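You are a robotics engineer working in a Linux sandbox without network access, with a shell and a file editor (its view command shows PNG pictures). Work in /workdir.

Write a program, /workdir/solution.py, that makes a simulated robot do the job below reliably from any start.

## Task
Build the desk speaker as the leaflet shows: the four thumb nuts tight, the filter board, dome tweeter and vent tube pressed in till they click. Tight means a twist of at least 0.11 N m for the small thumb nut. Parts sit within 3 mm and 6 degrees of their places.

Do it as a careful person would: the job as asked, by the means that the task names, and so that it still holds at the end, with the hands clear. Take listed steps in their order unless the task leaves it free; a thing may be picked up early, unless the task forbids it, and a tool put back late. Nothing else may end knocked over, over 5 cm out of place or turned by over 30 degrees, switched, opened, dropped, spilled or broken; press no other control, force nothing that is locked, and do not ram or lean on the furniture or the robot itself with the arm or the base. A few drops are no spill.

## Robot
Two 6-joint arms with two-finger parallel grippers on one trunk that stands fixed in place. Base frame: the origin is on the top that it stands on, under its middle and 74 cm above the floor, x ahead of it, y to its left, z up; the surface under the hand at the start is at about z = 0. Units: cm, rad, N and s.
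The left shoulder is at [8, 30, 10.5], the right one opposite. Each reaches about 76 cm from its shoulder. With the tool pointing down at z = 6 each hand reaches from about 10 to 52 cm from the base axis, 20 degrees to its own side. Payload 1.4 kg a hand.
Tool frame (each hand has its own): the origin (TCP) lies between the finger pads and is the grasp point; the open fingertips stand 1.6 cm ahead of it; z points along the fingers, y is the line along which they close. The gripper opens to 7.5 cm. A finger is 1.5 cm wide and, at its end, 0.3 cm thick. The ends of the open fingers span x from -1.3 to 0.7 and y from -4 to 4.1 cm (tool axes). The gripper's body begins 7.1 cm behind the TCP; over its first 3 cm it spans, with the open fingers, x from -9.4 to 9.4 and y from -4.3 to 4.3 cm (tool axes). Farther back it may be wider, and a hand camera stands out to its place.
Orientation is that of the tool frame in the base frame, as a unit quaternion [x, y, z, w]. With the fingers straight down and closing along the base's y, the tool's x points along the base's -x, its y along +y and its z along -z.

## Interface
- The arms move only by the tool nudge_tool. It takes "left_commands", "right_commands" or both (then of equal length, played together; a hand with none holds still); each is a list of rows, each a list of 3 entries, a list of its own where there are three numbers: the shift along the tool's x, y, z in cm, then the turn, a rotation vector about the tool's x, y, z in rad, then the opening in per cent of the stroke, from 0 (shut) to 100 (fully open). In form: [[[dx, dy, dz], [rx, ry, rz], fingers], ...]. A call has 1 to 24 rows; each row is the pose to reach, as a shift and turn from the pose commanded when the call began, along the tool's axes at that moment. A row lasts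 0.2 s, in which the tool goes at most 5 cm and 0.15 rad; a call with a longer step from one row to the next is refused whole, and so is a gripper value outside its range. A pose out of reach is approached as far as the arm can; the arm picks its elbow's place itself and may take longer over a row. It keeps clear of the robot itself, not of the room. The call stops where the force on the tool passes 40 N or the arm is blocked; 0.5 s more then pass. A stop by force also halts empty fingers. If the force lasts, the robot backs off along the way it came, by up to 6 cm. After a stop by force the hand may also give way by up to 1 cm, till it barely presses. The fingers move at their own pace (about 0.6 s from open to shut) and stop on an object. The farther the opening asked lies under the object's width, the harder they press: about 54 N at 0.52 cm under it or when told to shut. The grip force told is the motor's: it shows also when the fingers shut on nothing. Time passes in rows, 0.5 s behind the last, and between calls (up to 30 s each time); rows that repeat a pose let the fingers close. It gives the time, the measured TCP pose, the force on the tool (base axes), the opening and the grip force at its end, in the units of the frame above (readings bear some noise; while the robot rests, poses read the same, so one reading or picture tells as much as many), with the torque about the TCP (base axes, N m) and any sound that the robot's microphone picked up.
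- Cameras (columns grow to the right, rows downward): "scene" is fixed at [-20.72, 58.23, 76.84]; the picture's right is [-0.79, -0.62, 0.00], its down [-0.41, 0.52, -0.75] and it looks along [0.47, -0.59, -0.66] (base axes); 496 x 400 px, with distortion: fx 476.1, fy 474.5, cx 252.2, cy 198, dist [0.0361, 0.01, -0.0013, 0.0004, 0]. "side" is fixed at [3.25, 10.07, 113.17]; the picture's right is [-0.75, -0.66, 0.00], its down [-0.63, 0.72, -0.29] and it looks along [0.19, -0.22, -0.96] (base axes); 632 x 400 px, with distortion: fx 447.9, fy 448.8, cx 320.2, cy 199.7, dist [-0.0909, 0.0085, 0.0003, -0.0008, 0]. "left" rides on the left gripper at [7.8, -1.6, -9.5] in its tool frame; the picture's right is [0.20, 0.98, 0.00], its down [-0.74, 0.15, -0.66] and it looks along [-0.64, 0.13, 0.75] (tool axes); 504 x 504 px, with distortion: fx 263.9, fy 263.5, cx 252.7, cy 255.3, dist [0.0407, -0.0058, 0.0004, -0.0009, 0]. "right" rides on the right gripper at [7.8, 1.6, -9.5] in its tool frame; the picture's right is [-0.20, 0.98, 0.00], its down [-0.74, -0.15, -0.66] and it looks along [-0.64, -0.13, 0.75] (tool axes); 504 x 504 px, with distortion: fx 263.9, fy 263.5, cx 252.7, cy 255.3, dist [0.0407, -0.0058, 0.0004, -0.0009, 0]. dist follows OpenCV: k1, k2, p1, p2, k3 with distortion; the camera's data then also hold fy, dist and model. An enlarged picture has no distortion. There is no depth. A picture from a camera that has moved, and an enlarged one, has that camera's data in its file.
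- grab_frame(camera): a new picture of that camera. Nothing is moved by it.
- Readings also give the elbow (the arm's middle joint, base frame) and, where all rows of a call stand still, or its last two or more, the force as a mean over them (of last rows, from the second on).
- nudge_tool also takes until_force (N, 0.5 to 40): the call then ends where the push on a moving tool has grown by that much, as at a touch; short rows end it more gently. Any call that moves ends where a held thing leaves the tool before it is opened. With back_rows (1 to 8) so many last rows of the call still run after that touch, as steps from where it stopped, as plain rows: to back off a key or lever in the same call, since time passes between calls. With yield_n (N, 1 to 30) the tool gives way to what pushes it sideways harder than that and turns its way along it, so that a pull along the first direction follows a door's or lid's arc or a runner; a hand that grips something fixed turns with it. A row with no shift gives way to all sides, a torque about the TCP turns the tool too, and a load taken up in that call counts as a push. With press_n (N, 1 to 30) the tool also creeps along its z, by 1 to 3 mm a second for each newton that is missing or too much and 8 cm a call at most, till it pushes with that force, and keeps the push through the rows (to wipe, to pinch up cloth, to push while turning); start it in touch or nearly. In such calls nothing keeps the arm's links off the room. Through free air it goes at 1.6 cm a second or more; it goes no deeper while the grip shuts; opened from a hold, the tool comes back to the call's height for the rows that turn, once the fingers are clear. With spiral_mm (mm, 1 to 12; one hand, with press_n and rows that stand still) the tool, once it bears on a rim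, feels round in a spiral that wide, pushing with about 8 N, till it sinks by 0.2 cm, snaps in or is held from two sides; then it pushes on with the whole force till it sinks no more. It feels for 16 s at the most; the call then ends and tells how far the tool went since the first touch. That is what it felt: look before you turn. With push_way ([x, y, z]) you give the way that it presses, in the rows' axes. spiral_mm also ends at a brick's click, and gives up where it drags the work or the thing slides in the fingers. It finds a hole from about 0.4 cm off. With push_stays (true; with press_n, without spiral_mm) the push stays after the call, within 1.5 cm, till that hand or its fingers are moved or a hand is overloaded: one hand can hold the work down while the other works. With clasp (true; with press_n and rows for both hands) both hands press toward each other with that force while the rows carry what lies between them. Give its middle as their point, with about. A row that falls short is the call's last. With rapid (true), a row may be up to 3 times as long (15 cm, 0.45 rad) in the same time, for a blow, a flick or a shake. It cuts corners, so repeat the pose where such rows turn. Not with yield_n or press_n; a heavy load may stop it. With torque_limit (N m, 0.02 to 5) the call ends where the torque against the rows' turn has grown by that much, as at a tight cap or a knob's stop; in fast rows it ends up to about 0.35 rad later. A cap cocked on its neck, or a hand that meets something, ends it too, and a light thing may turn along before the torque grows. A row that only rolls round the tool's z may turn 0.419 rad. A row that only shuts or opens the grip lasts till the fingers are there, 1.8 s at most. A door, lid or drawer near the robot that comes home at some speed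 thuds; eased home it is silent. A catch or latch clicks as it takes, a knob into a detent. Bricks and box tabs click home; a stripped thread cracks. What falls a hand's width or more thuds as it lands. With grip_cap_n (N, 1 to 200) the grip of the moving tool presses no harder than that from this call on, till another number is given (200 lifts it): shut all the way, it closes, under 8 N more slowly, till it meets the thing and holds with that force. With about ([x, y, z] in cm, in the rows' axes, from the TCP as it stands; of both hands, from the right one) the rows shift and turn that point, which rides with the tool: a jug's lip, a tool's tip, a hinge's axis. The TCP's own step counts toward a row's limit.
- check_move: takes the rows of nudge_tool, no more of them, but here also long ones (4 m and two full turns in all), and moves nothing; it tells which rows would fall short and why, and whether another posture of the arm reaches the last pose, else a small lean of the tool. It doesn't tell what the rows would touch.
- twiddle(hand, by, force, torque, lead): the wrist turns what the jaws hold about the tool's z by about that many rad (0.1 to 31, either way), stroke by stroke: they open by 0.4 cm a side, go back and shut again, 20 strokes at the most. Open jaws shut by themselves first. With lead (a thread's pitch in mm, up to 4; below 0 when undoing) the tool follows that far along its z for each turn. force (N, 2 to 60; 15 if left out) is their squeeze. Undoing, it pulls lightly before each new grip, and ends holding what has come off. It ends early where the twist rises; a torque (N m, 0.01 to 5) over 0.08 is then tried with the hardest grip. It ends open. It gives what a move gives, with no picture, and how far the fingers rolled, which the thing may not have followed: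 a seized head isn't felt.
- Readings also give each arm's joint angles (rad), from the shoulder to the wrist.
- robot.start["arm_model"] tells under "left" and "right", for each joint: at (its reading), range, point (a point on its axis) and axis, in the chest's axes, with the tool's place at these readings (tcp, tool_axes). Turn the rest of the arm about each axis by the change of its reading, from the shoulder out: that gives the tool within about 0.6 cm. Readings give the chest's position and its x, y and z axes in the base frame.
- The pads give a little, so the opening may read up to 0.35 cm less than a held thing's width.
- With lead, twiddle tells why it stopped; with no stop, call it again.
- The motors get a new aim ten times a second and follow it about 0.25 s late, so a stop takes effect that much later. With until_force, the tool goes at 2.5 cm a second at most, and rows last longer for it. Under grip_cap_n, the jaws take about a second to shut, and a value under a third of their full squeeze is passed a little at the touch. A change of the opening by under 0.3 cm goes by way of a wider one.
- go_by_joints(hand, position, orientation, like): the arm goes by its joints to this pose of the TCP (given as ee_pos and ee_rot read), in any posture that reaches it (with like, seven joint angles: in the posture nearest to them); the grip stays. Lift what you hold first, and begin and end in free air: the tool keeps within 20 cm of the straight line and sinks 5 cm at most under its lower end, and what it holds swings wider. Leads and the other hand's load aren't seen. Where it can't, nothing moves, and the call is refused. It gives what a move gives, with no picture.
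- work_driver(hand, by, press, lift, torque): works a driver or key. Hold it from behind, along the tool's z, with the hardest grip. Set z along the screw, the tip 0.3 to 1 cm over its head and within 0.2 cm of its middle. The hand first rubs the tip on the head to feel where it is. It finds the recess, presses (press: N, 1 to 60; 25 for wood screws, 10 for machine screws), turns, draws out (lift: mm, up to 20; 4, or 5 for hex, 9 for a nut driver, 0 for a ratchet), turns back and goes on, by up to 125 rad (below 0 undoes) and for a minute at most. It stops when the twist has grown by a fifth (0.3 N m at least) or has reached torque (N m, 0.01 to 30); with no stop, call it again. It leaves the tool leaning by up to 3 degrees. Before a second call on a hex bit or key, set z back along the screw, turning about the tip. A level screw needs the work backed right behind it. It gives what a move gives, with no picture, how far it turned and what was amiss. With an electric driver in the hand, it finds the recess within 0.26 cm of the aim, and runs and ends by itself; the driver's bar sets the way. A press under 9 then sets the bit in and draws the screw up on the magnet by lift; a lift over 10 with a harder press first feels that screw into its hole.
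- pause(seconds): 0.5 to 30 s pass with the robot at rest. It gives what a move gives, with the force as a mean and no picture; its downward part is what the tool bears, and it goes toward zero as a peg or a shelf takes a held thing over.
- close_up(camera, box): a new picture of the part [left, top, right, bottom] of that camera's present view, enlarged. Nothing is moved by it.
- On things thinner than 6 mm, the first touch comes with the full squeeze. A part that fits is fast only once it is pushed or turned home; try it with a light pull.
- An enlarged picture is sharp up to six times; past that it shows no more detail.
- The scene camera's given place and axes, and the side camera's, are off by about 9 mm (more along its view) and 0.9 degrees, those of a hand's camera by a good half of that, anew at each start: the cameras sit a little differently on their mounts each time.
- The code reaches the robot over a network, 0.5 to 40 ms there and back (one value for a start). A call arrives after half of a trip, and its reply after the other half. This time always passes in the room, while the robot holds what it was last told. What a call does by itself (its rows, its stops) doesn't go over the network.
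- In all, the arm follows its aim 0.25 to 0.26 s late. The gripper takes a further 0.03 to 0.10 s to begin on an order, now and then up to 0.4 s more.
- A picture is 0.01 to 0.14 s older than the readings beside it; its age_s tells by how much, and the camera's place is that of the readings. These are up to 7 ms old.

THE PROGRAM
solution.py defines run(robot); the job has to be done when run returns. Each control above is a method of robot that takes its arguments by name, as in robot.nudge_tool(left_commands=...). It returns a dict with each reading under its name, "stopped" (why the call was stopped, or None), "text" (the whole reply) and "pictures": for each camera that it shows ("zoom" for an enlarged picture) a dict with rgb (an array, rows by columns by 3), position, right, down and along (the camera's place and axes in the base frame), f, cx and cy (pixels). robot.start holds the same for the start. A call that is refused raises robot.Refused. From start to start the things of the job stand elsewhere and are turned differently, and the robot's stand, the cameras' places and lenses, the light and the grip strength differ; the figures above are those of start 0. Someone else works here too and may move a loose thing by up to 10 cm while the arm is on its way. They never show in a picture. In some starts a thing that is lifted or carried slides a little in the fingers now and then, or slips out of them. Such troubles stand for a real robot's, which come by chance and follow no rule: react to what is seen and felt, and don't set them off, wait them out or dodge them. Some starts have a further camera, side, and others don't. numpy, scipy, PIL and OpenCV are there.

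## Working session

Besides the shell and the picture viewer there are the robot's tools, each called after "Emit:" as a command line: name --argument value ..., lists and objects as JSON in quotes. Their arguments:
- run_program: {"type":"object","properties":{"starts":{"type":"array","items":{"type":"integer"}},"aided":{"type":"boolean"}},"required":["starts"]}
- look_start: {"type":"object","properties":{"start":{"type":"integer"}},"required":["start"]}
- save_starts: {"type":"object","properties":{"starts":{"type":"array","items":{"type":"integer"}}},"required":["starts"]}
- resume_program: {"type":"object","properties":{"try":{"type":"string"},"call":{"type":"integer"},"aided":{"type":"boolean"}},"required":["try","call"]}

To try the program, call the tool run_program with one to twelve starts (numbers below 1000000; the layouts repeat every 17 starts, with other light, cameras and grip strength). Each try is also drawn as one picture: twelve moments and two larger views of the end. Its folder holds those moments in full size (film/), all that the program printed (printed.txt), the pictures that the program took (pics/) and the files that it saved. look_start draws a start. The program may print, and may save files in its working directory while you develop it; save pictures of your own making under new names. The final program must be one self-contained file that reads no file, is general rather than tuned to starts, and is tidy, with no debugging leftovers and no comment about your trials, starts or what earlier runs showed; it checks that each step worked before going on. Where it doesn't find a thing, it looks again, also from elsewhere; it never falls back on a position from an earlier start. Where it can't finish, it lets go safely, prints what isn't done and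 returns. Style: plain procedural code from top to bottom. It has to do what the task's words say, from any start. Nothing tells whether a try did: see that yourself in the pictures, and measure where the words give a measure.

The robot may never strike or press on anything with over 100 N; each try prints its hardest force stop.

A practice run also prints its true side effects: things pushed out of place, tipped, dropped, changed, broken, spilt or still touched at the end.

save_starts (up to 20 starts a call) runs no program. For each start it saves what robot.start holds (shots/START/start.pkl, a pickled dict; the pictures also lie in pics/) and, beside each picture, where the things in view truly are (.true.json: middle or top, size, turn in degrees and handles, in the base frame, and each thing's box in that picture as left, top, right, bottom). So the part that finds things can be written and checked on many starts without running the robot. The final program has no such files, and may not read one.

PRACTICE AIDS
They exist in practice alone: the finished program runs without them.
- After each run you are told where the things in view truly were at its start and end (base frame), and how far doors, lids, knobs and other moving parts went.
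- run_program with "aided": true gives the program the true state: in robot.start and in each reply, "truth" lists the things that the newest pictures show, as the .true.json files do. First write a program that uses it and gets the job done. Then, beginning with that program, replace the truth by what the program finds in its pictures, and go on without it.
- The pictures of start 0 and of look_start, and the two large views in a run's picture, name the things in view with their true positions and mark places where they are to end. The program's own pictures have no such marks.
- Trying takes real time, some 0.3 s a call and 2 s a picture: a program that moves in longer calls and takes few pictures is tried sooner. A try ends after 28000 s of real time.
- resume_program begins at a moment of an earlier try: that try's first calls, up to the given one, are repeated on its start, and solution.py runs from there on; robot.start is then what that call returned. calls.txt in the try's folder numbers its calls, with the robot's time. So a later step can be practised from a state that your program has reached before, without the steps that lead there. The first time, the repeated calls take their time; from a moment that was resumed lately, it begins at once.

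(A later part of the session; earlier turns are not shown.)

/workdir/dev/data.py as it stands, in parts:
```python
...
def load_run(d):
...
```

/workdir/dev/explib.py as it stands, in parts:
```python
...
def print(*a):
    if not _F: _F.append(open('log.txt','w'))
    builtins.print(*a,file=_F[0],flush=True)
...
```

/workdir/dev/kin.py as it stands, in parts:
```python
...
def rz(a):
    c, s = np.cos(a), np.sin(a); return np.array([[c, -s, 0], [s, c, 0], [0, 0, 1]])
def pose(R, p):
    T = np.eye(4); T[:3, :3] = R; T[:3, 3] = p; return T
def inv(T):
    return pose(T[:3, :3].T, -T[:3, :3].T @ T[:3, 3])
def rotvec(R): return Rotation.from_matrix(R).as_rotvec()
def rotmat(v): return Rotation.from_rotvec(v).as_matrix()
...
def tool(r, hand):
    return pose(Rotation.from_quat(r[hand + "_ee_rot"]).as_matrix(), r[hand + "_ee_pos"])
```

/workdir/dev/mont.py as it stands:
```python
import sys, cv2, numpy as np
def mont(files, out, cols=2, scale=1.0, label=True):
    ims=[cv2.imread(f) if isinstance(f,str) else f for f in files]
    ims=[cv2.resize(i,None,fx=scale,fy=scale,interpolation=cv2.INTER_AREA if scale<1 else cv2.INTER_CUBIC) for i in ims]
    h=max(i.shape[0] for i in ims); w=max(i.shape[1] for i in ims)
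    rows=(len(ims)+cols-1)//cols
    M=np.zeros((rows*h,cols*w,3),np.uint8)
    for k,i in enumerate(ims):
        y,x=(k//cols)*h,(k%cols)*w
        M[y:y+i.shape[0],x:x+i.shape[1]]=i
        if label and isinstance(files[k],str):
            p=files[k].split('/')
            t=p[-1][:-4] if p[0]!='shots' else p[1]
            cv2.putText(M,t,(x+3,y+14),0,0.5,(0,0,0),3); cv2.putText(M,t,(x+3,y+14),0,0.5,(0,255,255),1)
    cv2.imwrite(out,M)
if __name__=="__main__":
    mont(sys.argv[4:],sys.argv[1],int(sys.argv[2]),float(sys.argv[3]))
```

View /workdir/dev/v/a.png

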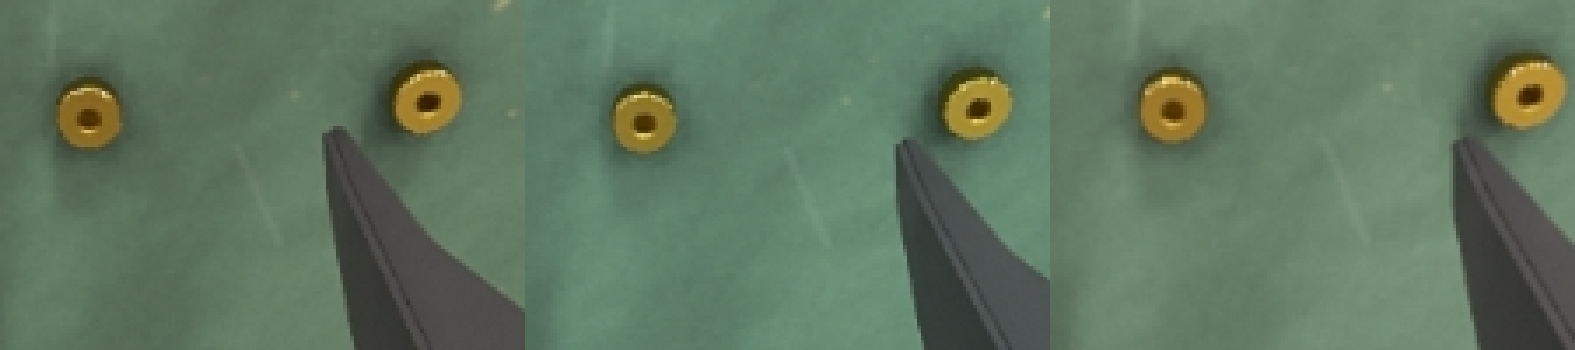

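```bash
cd /workdir; cat > dev/vis.py <<'E'
from scipy.spatial import ConvexHull

# Colours as (lightness, red - green, blue - green) of the logarithms, with their spreads.
COLOURS = {
    "table": ((0.0, -0.205, -0.18), (0.3, 0.035, 0.035)),
    "oak": ((0.15, 0.25, -0.68), (0.4, 0.08, 0.2)),
    "walnut": ((-0.3, 0.4, -0.25), (0.4, 0.1, 0.12)),
    "pale": ((0.3, 0.2, -0.33), (0.35, 0.07, 0.13)),
    "black": ((-0.7, 0.0, 0.0), (0.4, 0.07, 0.07)),
    "hole": ((-1.2, 0.2, -0.2), (0.5, 0.25, 0.25)),
    "grey": ((0.0, 0.0, 0.02), (0.4, 0.04, 0.05)),
    "pcb": ((-0.4, -0.6, -0.35), (0.3, 0.2, 0.12)),
    "blue": ((-0.1, -0.4, 0.6), (0.3, 0.15, 0.15)),
    "copper": ((-0.3, 0.5, -0.6), (0.5, 0.18, 0.3)),
    "yellow": ((0.0, 0.15, -0.95), (0.45, 0.13, 0.25)),
    "steel": ((0.3, 0.02, -0.03), (0.4, 0.07, 0.1)),
}
NAMES = list(COLOURS)

def solid(points, colour, hole=False):
    points = np.array(points, float)
    hull = ConvexHull(points)
    eq = hull.equations
    f, k = np.nonzero(hull.neighbors > np.arange(len(eq))[:, None])
    g = hull.neighbors[f, k]
    bent = np.sum(eq[f, :3] * eq[g, :3], 1) < 0.9999
    f, k, g = f[bent], k[bent], g[bent]
    ends = np.c_[hull.simplices[f, (k + 1) % 3], hull.simplices[f, (k + 2) % 3]]
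    planes = eq[np.unique(np.round(eq, 4) + 0.0, axis=0, return_index=True)[1]]
    return dict(points=points, ends=ends, faces=np.stack([eq[f, :3], eq[g, :3]], 1), planes=planes, colour=NAMES.index(colour), hole=hole)

def box(xs, ys, zs, colour, hole=False):
    return solid([(x, y, z) for x in xs for y in ys for z in zs], colour, hole)

def lathe(x, y, profile, colour, hole=False):
    sides = 32 if max(r for r, z in profile) > 1.2 else 16
    a = np.arange(sides) * 2 * np.pi / sides
    k = 1 + np.pi ** 2 / sides ** 2 / 3
    return solid([(x + k * r * np.cos(t), y + k * r * np.sin(t), z) for r, z in profile for t in a], colour, hole)

def shape(*solids):
    first = np.cumsum([0] + [len(s["points"]) for s in solids])
    points = np.vstack([s["points"] for s in solids])
    middle = (points.min(0) + points.max(0)) / 2
    return dict(points=points, ends=np.vstack([s["ends"] + n for s, n in zip(solids, first)]),
                faces=np.vstack([s["faces"] for s in solids]), planes=np.vstack([s["planes"] for s in solids]).astype(np.float32),
                starts=np.cumsum([0] + [len(s["planes"]) for s in solids])[:-1],
                colour=np.array([s["colour"] for s in solids]), hole=np.array([s["hole"] for s in solids]),
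                middle=middle, radius=np.linalg.norm(points - middle, axis=1).max())

def apply(T, points):
    return np.asarray(points) @ T[:3, :3].T + T[:3, 3]

def cast(scene, rays):
    """Depth, colour and index of what the camera rays meet first; scene lists (shape, pose in the camera)."""
    depth, colour, which = np.full(len(rays), 1e4), np.zeros(len(rays), int), np.full(len(rays), -1)
    unit = rays / np.linalg.norm(rays, axis=1)[:, None]
    for n, (body, T) in enumerate(scene):
        c = apply(T, body["middle"])
        near = np.nonzero(c @ c - np.maximum(unit @ c, 0) ** 2 < body["radius"] ** 2)[0]
        if not len(near):
            continue
        normal = body["planes"][:, :3]
        slope = (rays[near] @ T[:3, :3]).astype(np.float32) @ normal.T + np.float32(1e-9)
        t = -(normal @ inv(T)[:3, 3] + body["planes"][:, 3]).astype(np.float32) / slope
        enter = np.maximum.reduceat(np.where(slope < 0, t, -1e4), body["starts"], axis=1)
        leave = np.minimum.reduceat(np.where(slope > 0, t, 1e4), body["starts"], axis=1)
        tint = np.tile(body["colour"], (len(near), 1))
        for h in np.nonzero(body["hole"])[0]:
            inside = (enter[:, h] < leave[:, h])[:, None] & (enter > enter[:, h:h + 1] - 0.01) & (enter < leave[:, h:h + 1]) & ~body["hole"]
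            enter = np.where(inside, leave[:, h:h + 1] + 0.005, enter)
            tint[inside] = body["colour"][h]
        enter[(enter >= leave) | (enter < 0) | body["hole"]] = 1e4
        best = enter.argmin(1)
        t = enter[np.arange(len(near)), best]
        front = t < depth[near]
        depth[near[front]], which[near[front]] = t[front], n
        colour[near[front]] = tint[np.arange(len(near)), best][front]
    return depth, colour, which

def tones(rgb):
    v = np.log(np.asarray(rgb, np.float32) + 8)
    return np.stack([v.mean(-1), v[..., 0] - v[..., 1], v[..., 2] - v[..., 1]], -1)

def likeness(image, colour):
    mean, spread = np.array(COLOURS[NAMES[colour]], np.float32)
    return 1 / (1 + np.sum(((image - mean) / spread) ** 2, -1) / 6) ** 3

def prepare(picture, balance=None):
    rgb = picture["rgb"]
    K = np.array([[picture["f"], 0, picture["cx"]], [0, picture.get("fy", picture["f"]), picture["cy"]], [0, 0, 1]])
    if picture.get("dist") is not None:
        rgb = cv2.undistort(rgb, K, np.array(picture["dist"], float))
    image = tones(cv2.GaussianBlur(rgb.astype(np.float32), (0, 0), 0.7))
    green = image[(np.abs(image[..., 1] + 0.205) < 0.1) & (np.abs(image[..., 2] + 0.18) < 0.08)]
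    if len(green) > 0.02 * image[..., 0].size or balance is None:
        balance = np.median(green, 0) - COLOURS["table"][0] if len(green) > 50 else np.array([4.75, 0, 0])
    return dict(image=(image - balance).astype(np.float32), K=K, balance=balance, like={}, rgb=rgb)

def project(view, points):
    points = np.asarray(points)
    return points[..., :2] / np.maximum(points[..., 2:], 0.1) * np.diag(view["K"])[:2] + view["K"][:2, 2]

def rays_of(view, uv):
    return np.c_[(uv - view["K"][:2, 2]) / np.diag(view["K"])[:2], np.ones(len(uv))]

def in_view(view, uv, margin):
    return np.all((uv > margin) & (uv < np.array(view["image"].shape[1::-1]) - 1 - margin), -1)

def outline(view, body, T, others, count=400, reach=2.0):
    """Points on the visible edges of a body, their normals in the picture and the colours at both sides."""
    a, b = body["points"][body["ends"][:, 0]], body["points"][body["ends"][:, 1]]
    facing = np.einsum("ijk,ik->ij", body["faces"], inv(T)[:3, 3] - a) > 0
    edge = (facing[:, 0] != facing[:, 1]) | (np.sum(body["faces"][:, 0] * body["faces"][:, 1], 1) < 0.8)
    edge &= (apply(T, a)[:, 2] > 1) & (apply(T, b)[:, 2] > 1)
    index = np.nonzero(edge)[0]
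    along = project(view, apply(T, b[index])) - project(view, apply(T, a[index]))
    length = np.minimum(np.linalg.norm(along, axis=1), 700) + 1e-6
    marks = np.arange(0.5, length.sum(), max(3.0, length.sum() / (count * 4)))
    k = np.searchsorted(np.cumsum(length), marks)
    part = (np.cumsum(length)[k] - marks) / length[k]
    points = a[index[k]] + part[:, None] * (b - a)[index[k]]
    seen = apply(T, points)
    uv = project(view, seen)
    normal = along[k, ::-1] * [1, -1] / (np.linalg.norm(along[k], axis=1)[:, None] + 1e-9)
    keep = np.nonzero(in_view(view, uv, 5))[0]
    scene = [(body, T)] + others
    keep = keep[cast(scene, rays_of(view, uv[keep]))[0] > seen[keep, 2] - 0.06]
    u, n, z = uv[keep], normal[keep], seen[keep, 2]
    d1, c1, w1 = cast(scene, rays_of(view, u - reach * n))
    d2, c2, w2 = cast(scene, rays_of(view, u + reach * n))
    pixel = z / view["K"][0, 0] * reach
    bend = np.abs(z / d1 + z / d2 - 2) * z / pixel
    good = ((c1 != c2) | (bend > 0.5)) & ((w1 == 0) | (w2 == 0)) & (np.minimum(d1, d2) > z - 5 * pixel - 0.05) & (np.minimum(np.abs(d1 - z), np.abs(d2 - z)) < 5 * pixel + 0.05)
    keep = keep[good]
    return dict(points=points[keep], uv=uv[keep], normal=normal[keep], sides=np.c_[c1[good], c2[good]], edge=index[k][keep], part=part[keep])

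def lookup(image, uv):
    return cv2.remap(image, uv[..., 0].astype(np.float32), uv[..., 1].astype(np.float32), cv2.INTER_LINEAR, borderMode=cv2.BORDER_REPLICATE)

def twist(x):
    return pose(rotmat(x[3:]), x[:3])

def untwist(T):
    return np.r_[T[:3, 3], rotvec(T[:3, :3])]

def flow(view, T, points):
    """Pixel motion of the body's points for a small shift and turn of the body in its own axes."""
    p = apply(T, points)
    J = np.zeros((len(p), 2, 3))
    J[:, 0, 0], J[:, 1, 1] = view["K"][0, 0] / p[:, 2], view["K"][1, 1] / p[:, 2]
    J[:, :, 2] = -np.diag(view["K"])[:2] * p[:, :2] / p[:, 2:] ** 2
    J = J @ T[:3, :3]
    return np.concatenate([J, np.cross(points[:, None], J)], 2)

def edge_offsets(view, edges, span):
    """Strength of the expected edge at each step along the normals."""
    t = np.arange(-span - 3, span + 4)
    n = edges["normal"][:, None]
    line = edges["uv"][:, None] + t[None, :, None] * n
    along = n[..., ::-1] * [1, -1]
    profile = (lookup(view["image"], line - along) + lookup(view["image"], line) + lookup(view["image"], line + along)) / 3
    step = np.linalg.norm((profile[:, 4:-2] - profile[:, 2:-4]) * [1, 1.5, 1.2], axis=2)
    fits = np.ones(step.shape)
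    for side, part in ((0, profile[:, :-6]), (1, profile[:, 6:])):
        for c in np.unique(edges["sides"][:, side]):
            rows = edges["sides"][:, side] == c
            fits[rows] *= 0.1 + likeness(part[rows], c) ** 0.5
    return step, fits

def search(view, body, T, cov, others, rng):
    """Coarse pose: the draw from the prior whose colours agree best on both sides of the edges."""
    x, spread = np.zeros(6), cov
    info = np.linalg.inv(cov)
    for turn in range(7):
        if turn % 2 == 0:
            start = x
            moved = T @ twist(x)
            scale = view["K"][0, 0] / max(apply(moved, body["middle"])[2], 3)
            edges = outline(view, body, moved, others, 200)
            if len(edges["uv"]) < 8:
                return T @ twist(x)
            pick = rng.permutation(len(edges["uv"]))[:200]
            uv, normal, J = edges["uv"][pick], edges["normal"][pick], flow(view, moved, edges["points"][pick])
            reach = np.clip(0.4 * np.sqrt(np.einsum("nia,ab,nib->n", J, spread, J).mean()), 2.5, max(3, 0.45 * scale))
            probes = np.vstack([uv - reach * normal, uv + reach * normal])
            colours = cast([(body, moved)] + others, rays_of(view, probes))[1]
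            J = np.vstack([J, J]).astype(np.float32)
        draws = x + rng.standard_normal((1500 if turn < 2 else 600, 6)) @ np.linalg.cholesky(spread).T
        places = probes.astype(np.float32) + np.einsum("nia,ka->kni", J, (draws - start).astype(np.float32), optimize=True)
        score = np.zeros(len(draws))
        for c in np.unique(colours):
            if c not in view["like"]:
                view["like"][c] = np.log(0.03 + likeness(view["image"], c))
            at = np.ascontiguousarray(places[:, colours == c])
            score += cv2.remap(view["like"][c], at, None, cv2.INTER_LINEAR, borderValue=-2.3).sum(1)
        score = score / len(probes) * 60 - 0.5 * np.einsum("ka,ab,kb->k", draws, info, draws)
        best = draws[np.argsort(-score)[:25]]
        weights = np.linspace(1, 0.05, 25) ** 2
        x = weights @ best / weights.sum()
        spread = 0.8 * np.cov(best.T, aweights=weights) + 0.15 * spread
    return T @ twist(x)

def refine(views, body, T, prior, cov, others, spans=(9, 5, 3, 2)):
    """Gauss-Newton fit of the body's edges. Returns the pose, its information and the share of edges found."""
    info = np.linalg.inv(cov)
    for span in spans:
        rows = []
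        for view in views:
            edges = outline(view, body, T, others)
            if len(edges["uv"]):
                step, fits = edge_offsets(view, edges, 10)
                peak = (step[:, 1:-1] >= step[:, :-2]) & (step[:, 1:-1] > step[:, 2:])
                at = np.arange(-9, 10) + 0.5 * (step[:, :-2] - step[:, 2:]) / np.minimum(step[:, :-2] - 2 * step[:, 1:-1] + step[:, 2:], -1e-6)
                power = (step ** 2 / (step ** 2 + 0.1 ** 2) * fits)[:, 1:-1] * peak
                J = np.einsum("ni,nia->na", edges["normal"], flow(view, T, edges["points"]))
                rows.append((np.where(peak, at, 99), power, J, edges, view))
        if sum(len(r[0]) for r in rows) < 8:
            return T, np.zeros((6, 6)), 0.0
        at, power, J = (np.vstack([r[k] for r in rows]) for k in range(3))
        x, gap = np.zeros(6), untwist(inv(prior) @ T)
        for width in np.geomspace(span, span / 2, 4):
            error = at - (J @ x)[:, None]
            weight = power / (1 + (error / width) ** 2) ** 2
            k = weight.argmax(1)[:, None]
            error, weight = np.take_along_axis(error, k, 1)[:, 0], np.take_along_axis(weight, k, 1)[:, 0]
            w = weight * min(1, 40 / (weight.sum() + 1e-9)) / max(0.7, width / 2) ** 2
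            H = (J.T * w) @ J
            x = x + np.linalg.solve(H + info, J.T @ (w * error) - info @ (gap + x))
        T = T @ twist(x)
    DEBUG.update(rows=rows, error=error, weight=weight, x=x, J=J)
    return T, H, float(np.mean(weight > 0.12))
DEBUG = {}
E
cat > dev/mod.py <<'E'
G = dict(floor=0.8, wall=1.1, post=2.2, hx=10.4, hy=5.9, hr=0.42, pegx=-4.6, pegy=0.0, pegr=0.5, pegh=3.5, pegt=0.3, pegc=0.5, bayx=7.2, bayy=0.0, bw=2.05, bl=2.85, bt=0.3, bh=0.5,
         railx=3.0, slot=0.5, railw=0.5, raily=5.3, railz=6.2)
def cabinet(g=G):
    s = [box((-11.5, 11.5), (-7, 7), (0, g['floor']), "oak")]
    f = g['floor']
    for k in (-1, 1):
        s.append(box((-11.5 + g['post'], 11.5 - g['post']), (k * 7, k * (7 - g['wall'])), (f, 7.2), "oak"))
        s.append(box((k * 11.5, k * (11.5 - g['wall'])), (-7 + g['post'], 7 - g['post']), (f, 7.2), "oak"))
        s.append(box((g['bayx'] + k * g['bw'], g['bayx'] + k * (g['bw'] + g['bt'])), (-g['bl'] - g['bt'], g['bl'] + g['bt']), (f, f + g['bh']), "black"))
        s.append(box((g['bayx'] - g['bw'], g['bayx'] + g['bw']), (k * g['bl'], k * (g['bl'] + g['bt'])), (f, f + g['bh']), "black"))
        for j in (-1, 1):
            s.append(box((k * 11.5, k * (11.5 - g['post'])), (j * 7, j * (7 - g['post'])), (f, 7.2), "walnut"))
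            s.append(lathe(k * g['hx'], j * g['hy'], [(g['hr'], 5.2), (g['hr'], 7.2)], "hole", True))
            s.append(box((g['railx'] + j * g['slot'], g['railx'] + j * (g['slot'] + g['railw'])), (k * g['raily'], k * (7 - g['wall'])), (f, g['railz']), "pale"))
    s.append(lathe(g['pegx'], 0, [(g['pegr'], f), (g['pegr'], g['pegh'] - g['pegc']), (g['pegt'], g['pegh'])], "pale"))
    return shape(*s)
TABLE = shape(box((-300, 300), (-300, 300), (-1, 0), "table"))
E
cat > dev/all.py <<'E'
import sys
for _f in ('kin','vis','mod','data'): exec(open(f'/workdir/dev/{_f}.py').read())
from mont import mont
np.set_printoptions(precision=3,suppress=True,linewidth=200)
def campose(p):
    return pose(rotmat(rotvec(np.array([p['right'],p['down'],p['along']]).T)),p['position'])
def getview(p):
    q=dict(p); q['rgb']=rgb(p); return prepare(q)
def draw(view,body,T,others,scale=1,col=(255,0,255),img=None):
    if img is None: img=cv2.resize(view['rgb'][:,:,::-1],None,fx=scale,fy=scale,interpolation=cv2.INTER_CUBIC)
    e=outline(view,body,T,others,600)
    for u in e['uv']: cv2.circle(img,tuple(np.round(((u+.5)*scale-.5)*16).astype(int)),10,col,-1,cv2.LINE_AA,4)
    return img
def rectify(view,T,z,xs,ys,s=50):
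    X,Y=np.meshgrid(np.arange(xs[0],xs[1],1/s),np.arange(ys[1],ys[0],-1/s))
    uv=project(view,apply(T,np.stack([X,Y,X*0+z],-1)))
    img=lookup(view['rgb'][:,:,::-1].copy(),uv)
    for x in range(int(np.ceil(xs[0])),int(xs[1])+1):
        for y in range(int(np.ceil(ys[0])),int(ys[1])+1):
            c=(int((x-xs[0])*s),int((ys[1]-y)*s)); cv2.circle(img,c,3 if x%5==0 and y%5==0 else 1,(255,0,0),-1)
    return img
def camcov(T,st,sr):
    """prior in the body's axes from an uncertain camera pose"""
    A=np.zeros((6,6)); Ti=inv(T); R=Ti[:3,:3]
    A[:3,:3]=R; A[3:,3:]=R; A[:3,3:]=np.cross(Ti[:3,3],R.T).T
    return A@np.diag([st**2]*3+[sr**2]*3)@A.T
E
cat > /tmp/t.py <<'E'
import sys,time; sys.path.insert(0,'dev'); exec(open('dev/all.py').read())
D=load_run('runs/005_start3'); cab=cabinet(); W=pose(rz(np.radians(78)),[16,-3.7,0]); rng=np.random.default_rng(0)
grip=shape(solid([(0.3,4.5,1.6),(0.3,3.7,1.6),(-1,4,1.6),(0,7,-6),(-7,3.7,-6),(-7,7,-6),(0,3.7,-6)],'black'),solid([(0.3,-4.5,1.6),(0.3,-3.7,1.6),(-1,-4,1.6),(0,-7,-6),(-7,-3.7,-6),(-7,-7,-6),(0,-3.7,-6)],'black'),box((-8,-1),(-6,6),(-16,-6),'black'))
ims=[]
for k in [k for k in D if k>70][:8]:
    p=D[k]; v=getview(p); C=campose(p); T=inv(C)@W
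    oth=[(TABLE,inv(C)),(grip,inv(C)@tool(p['last'],p['hand']))]
    cov=camcov(T,.6,.05); t=time.time()
    T1=search(v,cab,T,cov,oth,rng); t1=time.time()
    oth[0]=(TABLE,T1)
    T2,H,s=refine([v],cab,T1,T,cov,oth); print(k,s,untwist(T@inv(T2)),t1-t,time.time()-t1)
    ims.append(draw(v,cab,T2,oth))
mont(ims,'dev/v/a.png',4,.9)
E
python3 /tmp/t.py
```

```text
71 0.3922518159806295 [-0.304  0.707  0.323  0.037  0.018 -0.03 ] 0.12331771850585938 0.0518643856048584
73 0.3704318936877076 [-1.398  0.194 -0.165  0.082  0.037 -0.056] 0.1129312515258789 0.04091286659240723
75 0.32075471698113206 [ 0.12   0.75   0.527  0.016 -0.003 -0.077] 0.11627888679504395 0.045079708099365234
77 0.3357664233576642 [-1.319  0.617 -0.031  0.088  0.018 -0.063] 0.10985040664672852 0.0377347469329834
79 0.1984732824427481 [-0.14  -1.578 -1.906 -0.018  0.093  0.006] 0.11046957969665527 0.04468274116516113
82 0.3506849315068493 [ 0.631  0.25   0.764 -0.005 -0.018 -0.069] 0.11212420463562012 0.04639887809753418
84 0.32167832167832167 [-0.156  1.     0.856  0.038 -0.019 -0.076] 0.11078238487243652 0.04583597183227539
86 0.2974137931034483 [-0.248  0.696 -0.575  0.082  0.019 -0.042] 0.11115717887878418 0.04671645164489746
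```

View /workdir/dev/v/a.png

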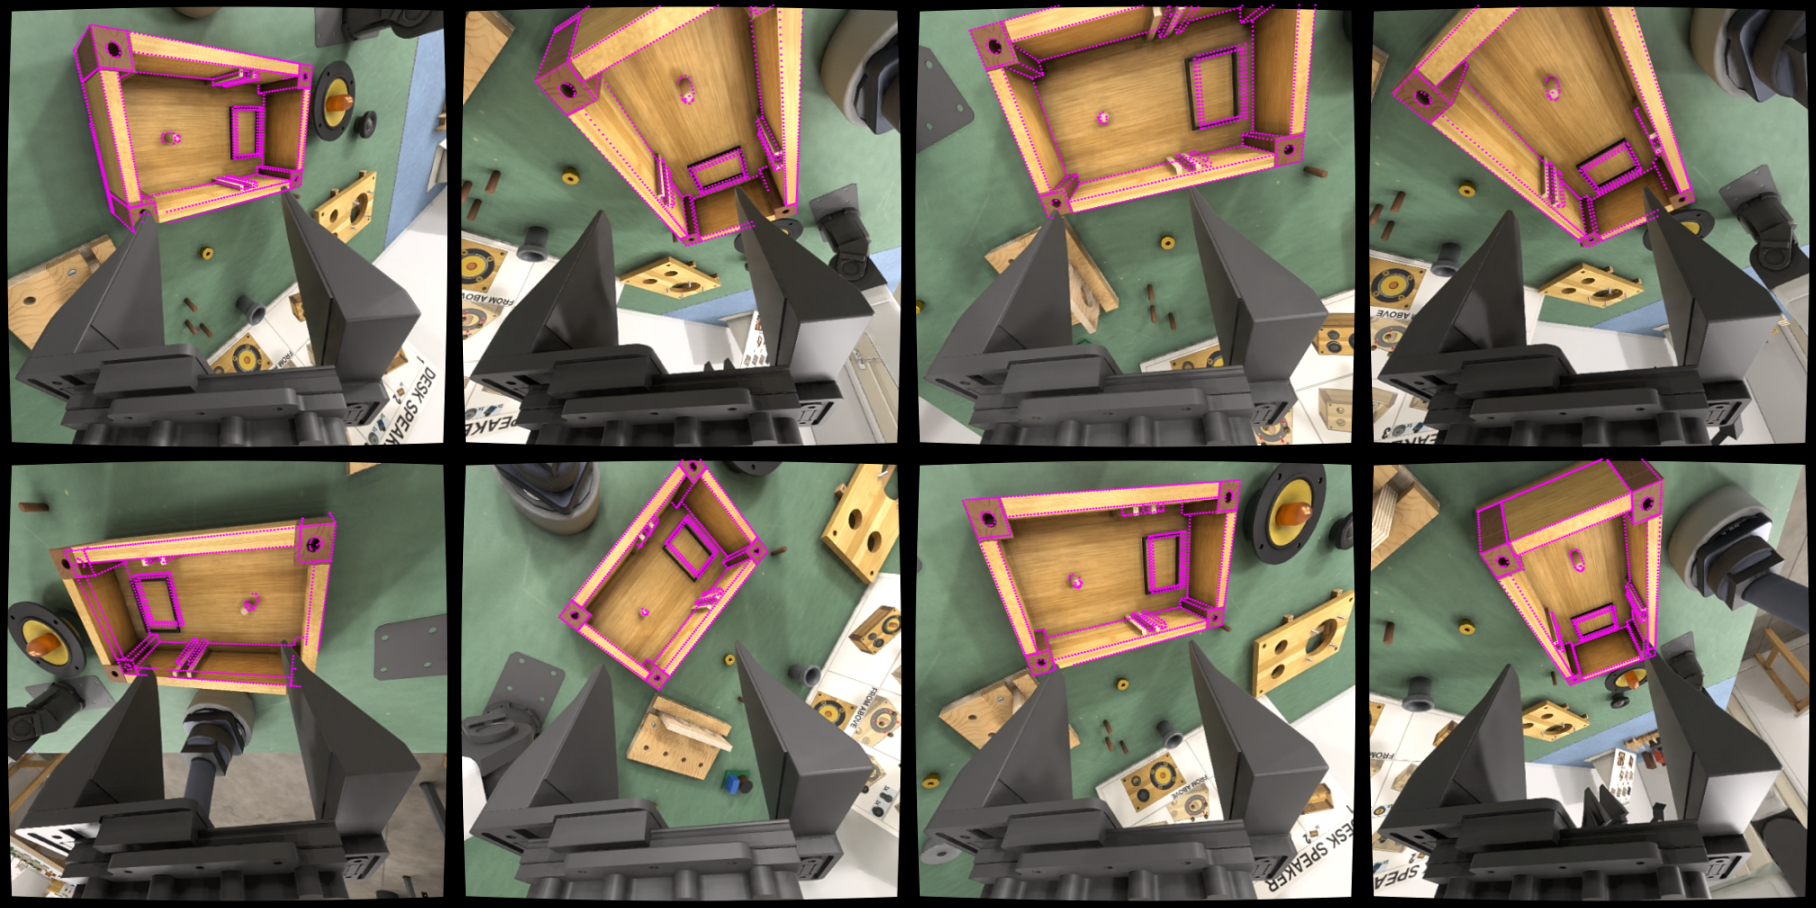

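```bash
cd /workdir; cat > /tmp/t.py <<'E'
import sys,time; sys.path.insert(0,'dev'); exec(open('dev/all.py').read())
D=load_run('runs/005_start3')
ims=[]
for k in (6,15):
    v=getview(D[k]); im=v['rgb'][180:504,:,::-1].astype(float); im=np.clip((im/255)**.6*300,0,255).astype(np.uint8)
    im=cv2.resize(im,None,fx=2.5,fy=2.5,interpolation=cv2.INTER_CUBIC)
    for x in range(0,504,20):
        for y in range(180,504,20):
            cv2.circle(im,(int((x+.5)*2.5),int((y-180+.5)*2.5)),2 if x%100==0 and y%100==0 else 1,(0,0,255),-1)
    for x in range(0,504,40): cv2.putText(im,str(x),(int(x*2.5),12),0,.4,(255,0,0))
    for y in range(200,504,20): cv2.putText(im,str(y),(0,int((y-180)*2.5)+4),0,.4,(255,0,0))
    ims.append(im); print(D[k]['last']['right_finger_gap'])
mont(ims,'dev/v/a.png',1,1)
E
python3 /tmp/t.py
```

```text
7.51
1.88
```

View /workdir/dev/v/a.png

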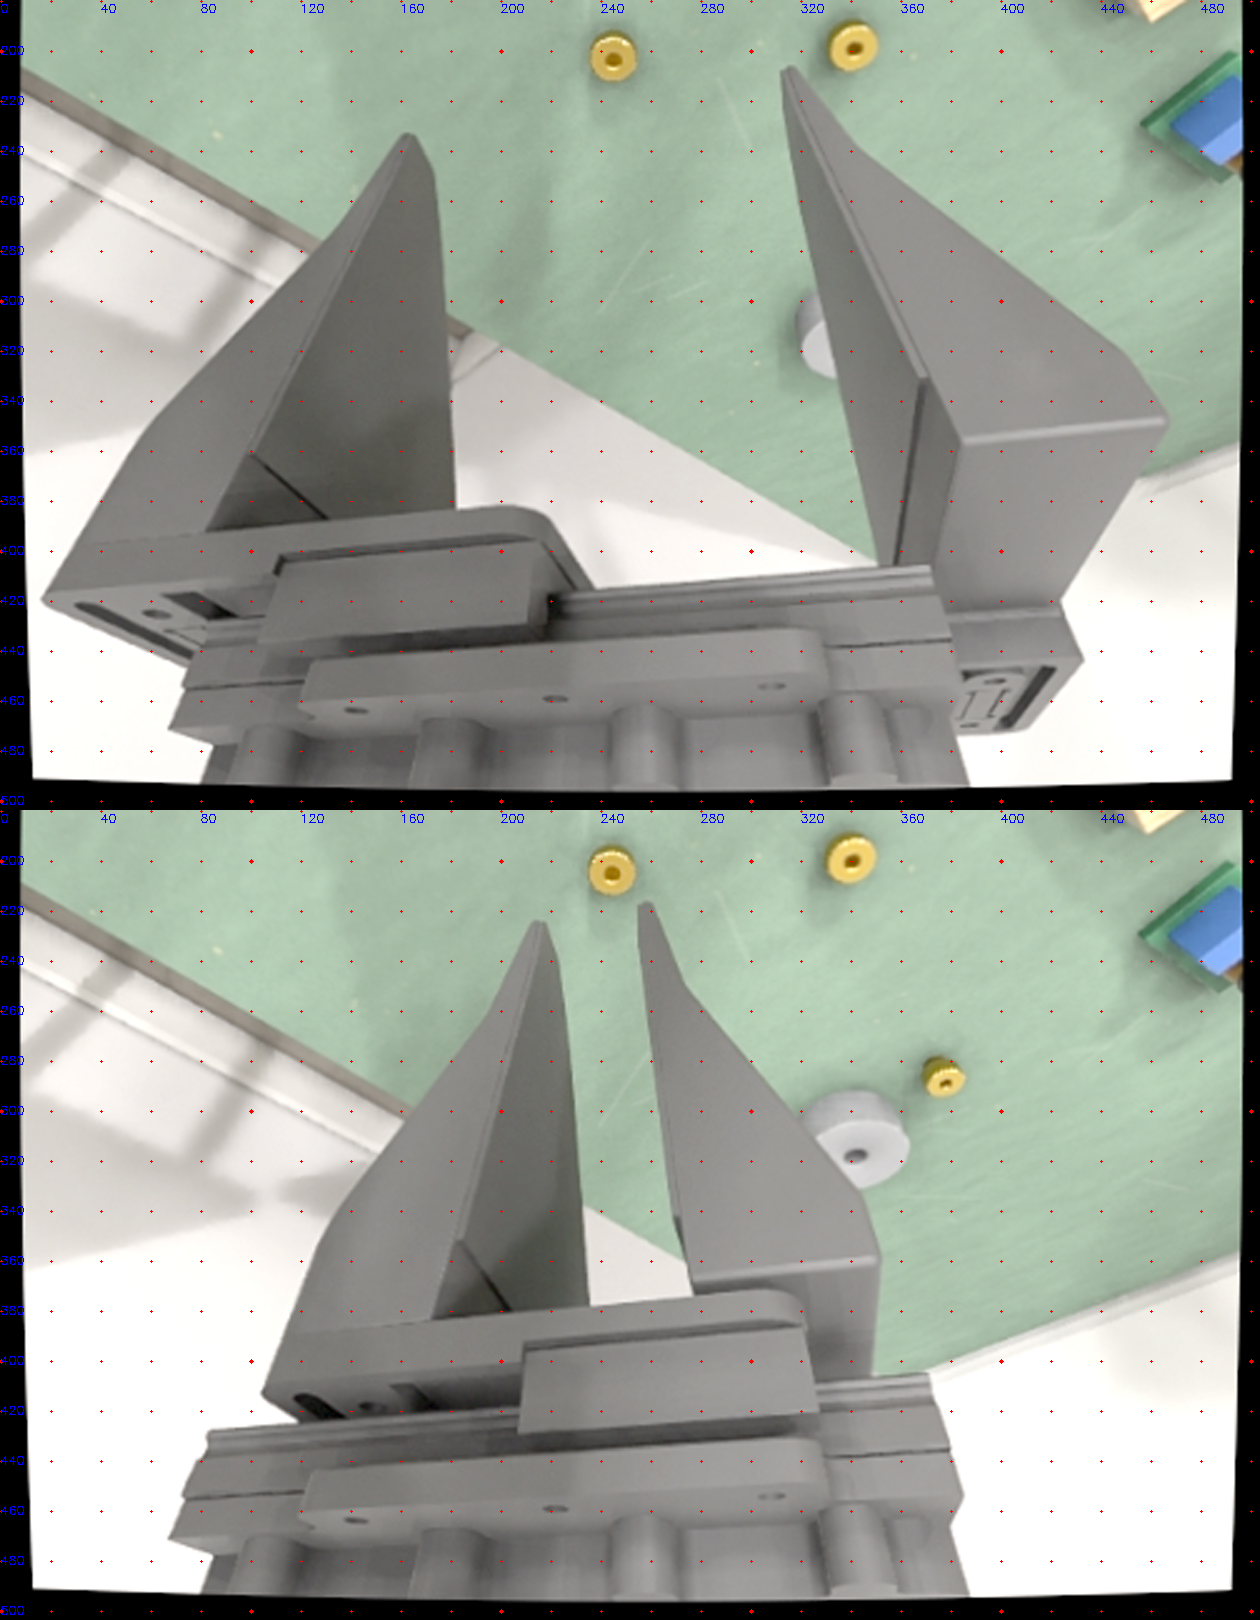

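```bash
cd /workdir; cat > /tmp/t.py <<'E'
import sys,time; sys.path.insert(0,'dev'); exec(open('dev/all.py').read())
D=load_run('runs/005_start3'); v=getview(D[6])
C=pose(rotmat(rotvec(np.array([[-.2025,-.7385,-.6431],[.9792,-.1528,-.1329],[0,-.6567,.7542]]))),[7.8,1.62,-9.48])
def tri(a,b,s):
    r=rays_of(v,np.array([a,b],float))@C[:3,:3].T
    o=np.array([C[:3,3]-[0,s*7.51/2,0],C[:3,3]-[0,s*1.88/2,0]])
    t=np.linalg.lstsq(np.c_[r[0],-r[1]],o[1]-o[0],rcond=None)[0]
    return (o[0]+t[0]*r[0]+o[1]+t[1]*r[1])/2, np.linalg.norm(o[0]+t[0]*r[0]-o[1]-t[1]*r[1])
for n,a,b,s in [('tip',(316,207.2),(258.8,216.8),1),('pad',(368,331.2),(270.8,342.8),1),('kink',(343,239),(274.8,250),1),('o2',(450,320.8),(344.8,334),1),('oc',(467,348),(352,359.2),1),('ic',(385,356.8),(277.2,368),1),
 ('tip',(163,233.2),(216,224.4),-1),('bk',(173.6,250),(223,242),-1),('pad',(100.8,360.8),(183,352),-1),('kink',(132,274.8),(197.6,262),-1),('o2',(56,354.8),(131,345),-1),('bc',(16.8,420),(104.8,412.8),-1),('slide',(110,410),(208.5,401),-1),('slide2',(218,429),(326,420),-1)]:
    print(n,*tri(a,b,s))
def onplane(a,y):
    r=rays_of(v,np.array([a],float))[0]@C[:3,:3].T
    return C[:3,3]+r*(y-C[1,3])/r[1]
for a in [(163,233.2),(173.6,250),(178,310),(182.4,383),(100.8,360.8),(130,387),(130,298)]: print(a,onplane(a,-3.755))
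E
python3 /tmp/t.py;  P=runs/005_start3; python3 dev/mont.py dev/v/a.png 2 1.3 shots/14/pics/000_side.png shots/15/pics/000_side.png 
```

```text
tip [ 0.696 -0.477  1.689] 0.01943995818018636
pad [ 0.669 -0.242 -5.228] 0.025197388109064023
kink [ 0.608  0.146 -0.916] 0.01263059235219243
o2 [ 0.729  1.917 -5.233] 0.04186743716315113
oc [ 0.703  1.911 -6.002] 0.00013193370151631692
ic [ 0.77  -0.093 -6.067] 0.018680317959400138
tip [ 0.88  -0.735  1.429] 0.023621396184726546
bk [-0.438 -0.768  1.652] 0.008527035708582868
pad [ 0.782 -1.091 -5.291] 0.007285930850734245
kink [ 1.367 -0.96  -1.901] 0.10098795652651947
o2 [ 0.799 -2.995 -4.863] 0.0339397122387764
bc [ 0.744 -3.057 -6.853] 0.0020552893569323926
slide [ 0.823 -0.054 -6.81 ] 0.0205592388046985
slide2 [ 0.114  2.848 -7.223] 0.035679696016597394
(163, 233.2) [ 1.721 -3.755  0.122]
(173.6, 250) [ 0.595 -3.755  0.262]
(178, 310) [-1.191 -3.755 -1.964]
(182.4, 383) [-3.08  -3.755 -4.472]
(100.8, 360.8) [ 1.968 -3.755 -5.995]
(130, 387) [ 0.375 -3.755 -6.035]
(130, 298) [ 1.938 -3.755 -3.8  ]
```

View /workdir/dev/v/a.png

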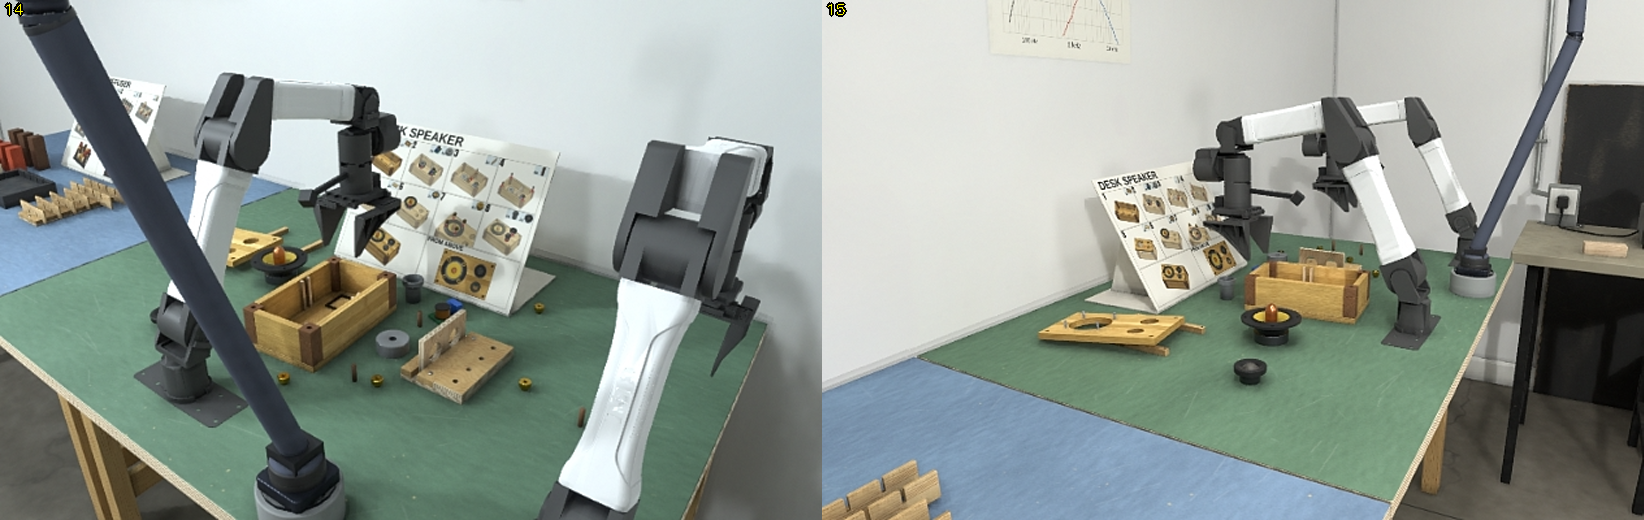

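```bash
cd /workdir; python3 - <<'E'
s=open('dev/vis.py').read()
s=s.replace("rgb = cv2.undistort(rgb, K, np.array(picture[\"dist\"], float))","rgb = cv2.remap(rgb, *cv2.initUndistortRectifyMap(K, np.array(picture[\"dist\"], float), None, K, rgb.shape[1::-1], cv2.CV_32FC1), cv2.INTER_LINEAR, borderMode=cv2.BORDER_REPLICATE)")
open('dev/vis.py','w').write(s)
E
cat >> dev/mod.py <<'E'
GF = dict(front=0.68, tipb=-0.55, tipt=0.28, tip=1.6, kz=-1.0, kt=0.75, kb=-2.3, oz=-5.15, ot=2.5, ob=-5.2, bz=-6.05, pad=0.15, sz=-6.8, kbo=-1.8, obo=-4.0, rz=-7.1, rx=-1.0)
def gripper(gap, g=GF):
    s = []
    h = gap / 2
    for k in (-1, 1):
        tip = [(x, k * (h + y), g['tip']) for x in (g['front'], g['tipb']) for y in (0, g['tipt'])]
        knee = [(x, k * (h + y), g['kz']) for x, y in ((g['front'], 0), (g['front'], g['kt']), (g['kb'], 0), (g['kbo'], g['kt']))]
        root = [(x, k * (h + y), z) for x, y in ((g['front'], 0), (g['front'], g['ot']), (g['ob'], 0), (g['obo'], g['ot'])) for z in (g['oz'],)]
        s += [solid(tip + knee, "black"), solid(knee + root, "black")]
    s.append(box((g['front'], -5.2), (h + 0.3, h + g['ot']), (g['oz'], g['bz']), "black"))
    s.append(box((g['front'], -5.2), (-h - 0.3, -h - g['ot']), (g['oz'], g['bz']), "black"))
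    s.append(box((g['front'], -4), (-h - g['ot'], 3.6 - h), (g['bz'], g['sz']), "black"))
    s.append(box((-3.8, -8), (h - 3.6, h + g['ot']), (g['bz'], -7.6), "black"))
    s.append(box((g['rx'], -8), (-4.3, 4.3), (-6.9, -12), "black"))
    return shape(*s)
def mount(hand):
    s = 1 if hand == "left" else -1
    return pose(rotmat(rotvec(np.array([[.2025 * s, -.7385, -.6431], [.9792, .1528 * s, .1329 * s], [0, -.6567, .7542]]))), [7.8, -1.62 * s, -9.48])
E
cat >> dev/all.py <<'E'
def bundle(items, make, g, keys, iters=4, spans=(6,3,2), sig=0.5):
    """items: dict(views,T,prior,cov,others(callable of T),arg)"""
    g=dict(g)
    for it in range(iters):
        A=np.eye(len(keys))/sig**2; b=np.zeros(len(keys)); cache={}; sc=[]
        for m in items:
            arg=m.get('arg')
            if arg not in cache:
                B=make(arg,g); cache[arg]=(B,[(make(arg,{**g,k:g[k]+1e-3})['points']-B['points'])/1e-3 for k in keys])
            B,dV=cache[arg]
            m['T'],H,s=refine(m['views'],B,m['T'],m['prior'],m['cov'],m['others'](m['T']),spans if it<iters-2 else spans[-2:]); m['s']=s; m['B']=B; sc.append(s)
            if s<0.15: continue
            Jg=[]
            for at,power,J,e,view in DEBUG['rows']:
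                ends=B['ends'][e['edge']]; p=e['part'][:,None]
                Jg.append(np.stack([np.sum(J[:,:3]*(d[ends[:,0]]*(1-p)+d[ends[:,1]]*p),1) for d in dV],1))
            Jg=np.vstack(Jg); J=DEBUG['J']; w=DEBUG['weight']; r=DEBUG['error']
            w=w*min(1,100/w.sum())
            Hi=np.linalg.inv((J.T*w)@J+np.linalg.inv(m['cov'])); X=(Jg.T*w)@J
            gx=J.T@(w*r)-np.linalg.inv(m['cov'])@untwist(inv(m['prior'])@m['T'])
            A+=(Jg.T*w)@Jg-X@Hi@X.T; b+=Jg.T@(w*r)-X@Hi@gx
        d=np.linalg.solve(A,b)
        for k,x in zip(keys,d): g[k]=round(float(g[k]+1.3*x),3)
    print('share',np.round(np.percentile(sc,[0,10,50,90]),2),' '.join(f"{k}={g[k]}({s:.3f},{x:+.3f})" for k,s,x in zip(keys,np.sqrt(np.diag(np.linalg.inv(A))),d)))
    return g
E
cat > /tmp/t.py <<'E'
import sys,time; sys.path.insert(0,'dev'); exec(open('dev/all.py').read())
rng=np.random.default_rng(0); items=[]
def add(v,h,gap,C):
    T=inv(mount(h)); cov=camcov(T,.35,.008); tab=inv(C)
    T1=search(v,gripper(gap),T,cov,[(TABLE,tab)],rng)
    items.append(dict(views=[v],T=T1,prior=T,cov=cov,others=lambda T,tab=tab:[(TABLE,tab)],arg=gap,hand=h))
for i in range(17):
    s=pickle.load(open(f'shots/{i}/start.pkl','rb'))
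    for h in ('left','right'): add(prepare(s['pictures'][h]),h,7.5,campose(s['pictures'][h]))
for st in (3,20,37):
    D=load_run(f'runs/005_start{st}')
    for k in sorted(D)[:10]:
        add(getview(D[k]),'right',round(D[k]['last']['right_finger_gap']/.75*2)*.375,campose(D[k]))
g=bundle(items,gripper,GF,['tipb','tipt','kz','kt','kb','oz','ot','ob','bz','sz'],6)
X=np.array([untwist(inv(m['T'])@inv(mount(m['hand']))) for m in items]); 
Y=np.array([np.r_[inv(m['T'])[:3,3]-mount(m['hand'])[:3,3],rotvec(inv(m['T'])[:3,:3]@mount(m['hand'])[:3,:3].T)] for m in items])
print(Y[:34].mean(0),Y[:34].std(0)); print(Y[34:44]); print([round(m['s'],2) for m in items])
mont([draw(m['views'][0],m['B'],m['T'],m['others'](0)) for m in [items[k] for k in (0,1,6,34,35,38,39,41)]],'dev/v/a.png',4,.9)
E
python3 /tmp/t.py
```

```text
share [0.11 0.18 0.26 0.39] tipb=-0.494(0.018,-0.004) tipt=0.275(0.005,-0.003) kz=-1.007(0.010,-0.007) kt=0.715(0.005,-0.002) kb=-2.49(0.014,-0.013) oz=-5.231(0.004,-0.010) ot=2.483(0.004,-0.001) ob=-4.861(0.044,+0.040) bz=-6.055(0.003,-0.000) sz=-6.778(0.002,+0.001)
[-0.054 -0.013  0.159 -0.002  0.001 -0.001] [0.369 0.307 0.441 0.007 0.007 0.007]
[[-0.229  0.55  -0.014 -0.002  0.01  -0.009]
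 [-0.09   0.604  0.039 -0.005 -0.005 -0.002]
 [-0.147  0.692 -0.049 -0.004  0.001  0.003]
 [-0.022  0.595 -0.108 -0.006 -0.005 -0.005]
 [-0.123  0.427 -0.038 -0.012 -0.001 -0.016]
 [-0.225  0.52   0.286 -0.006 -0.005 -0.004]
 [-0.305  0.53  -0.058 -0.007  0.015 -0.009]
 [-0.006  0.532 -0.288 -0.011  0.002 -0.012]
 [-0.293  0.525 -0.036 -0.006  0.012 -0.01 ]
 [-0.079  0.526 -0.179 -0.011  0.002 -0.01 ]]
[0.34, 0.26, 0.22, 0.26, 0.16, 0.22, 0.19, 0.31, 0.19, 0.27, 0.2, 0.31, 0.13, 0.24, 0.26, 0.27, 0.23, 0.25, 0.25, 0.16, 0.21, 0.22, 0.18, 0.26, 0.21, 0.21, 0.18, 0.19, 0.19, 0.29, 0.19, 0.25, 0.25, 0.26, 0.31, 0.33, 0.32, 0.36, 0.39, 0.43, 0.39, 0.37, 0.35, 0.39, 0.35, 0.4, 0.27, 0.32, 0.47, 0.43, 0.41, 0.37, 0.35, 0.3, 0.18, 0.46, 0.26, 0.31, 0.27, 0.11, 0.29, 0.2, 0.23, 0.23]
```

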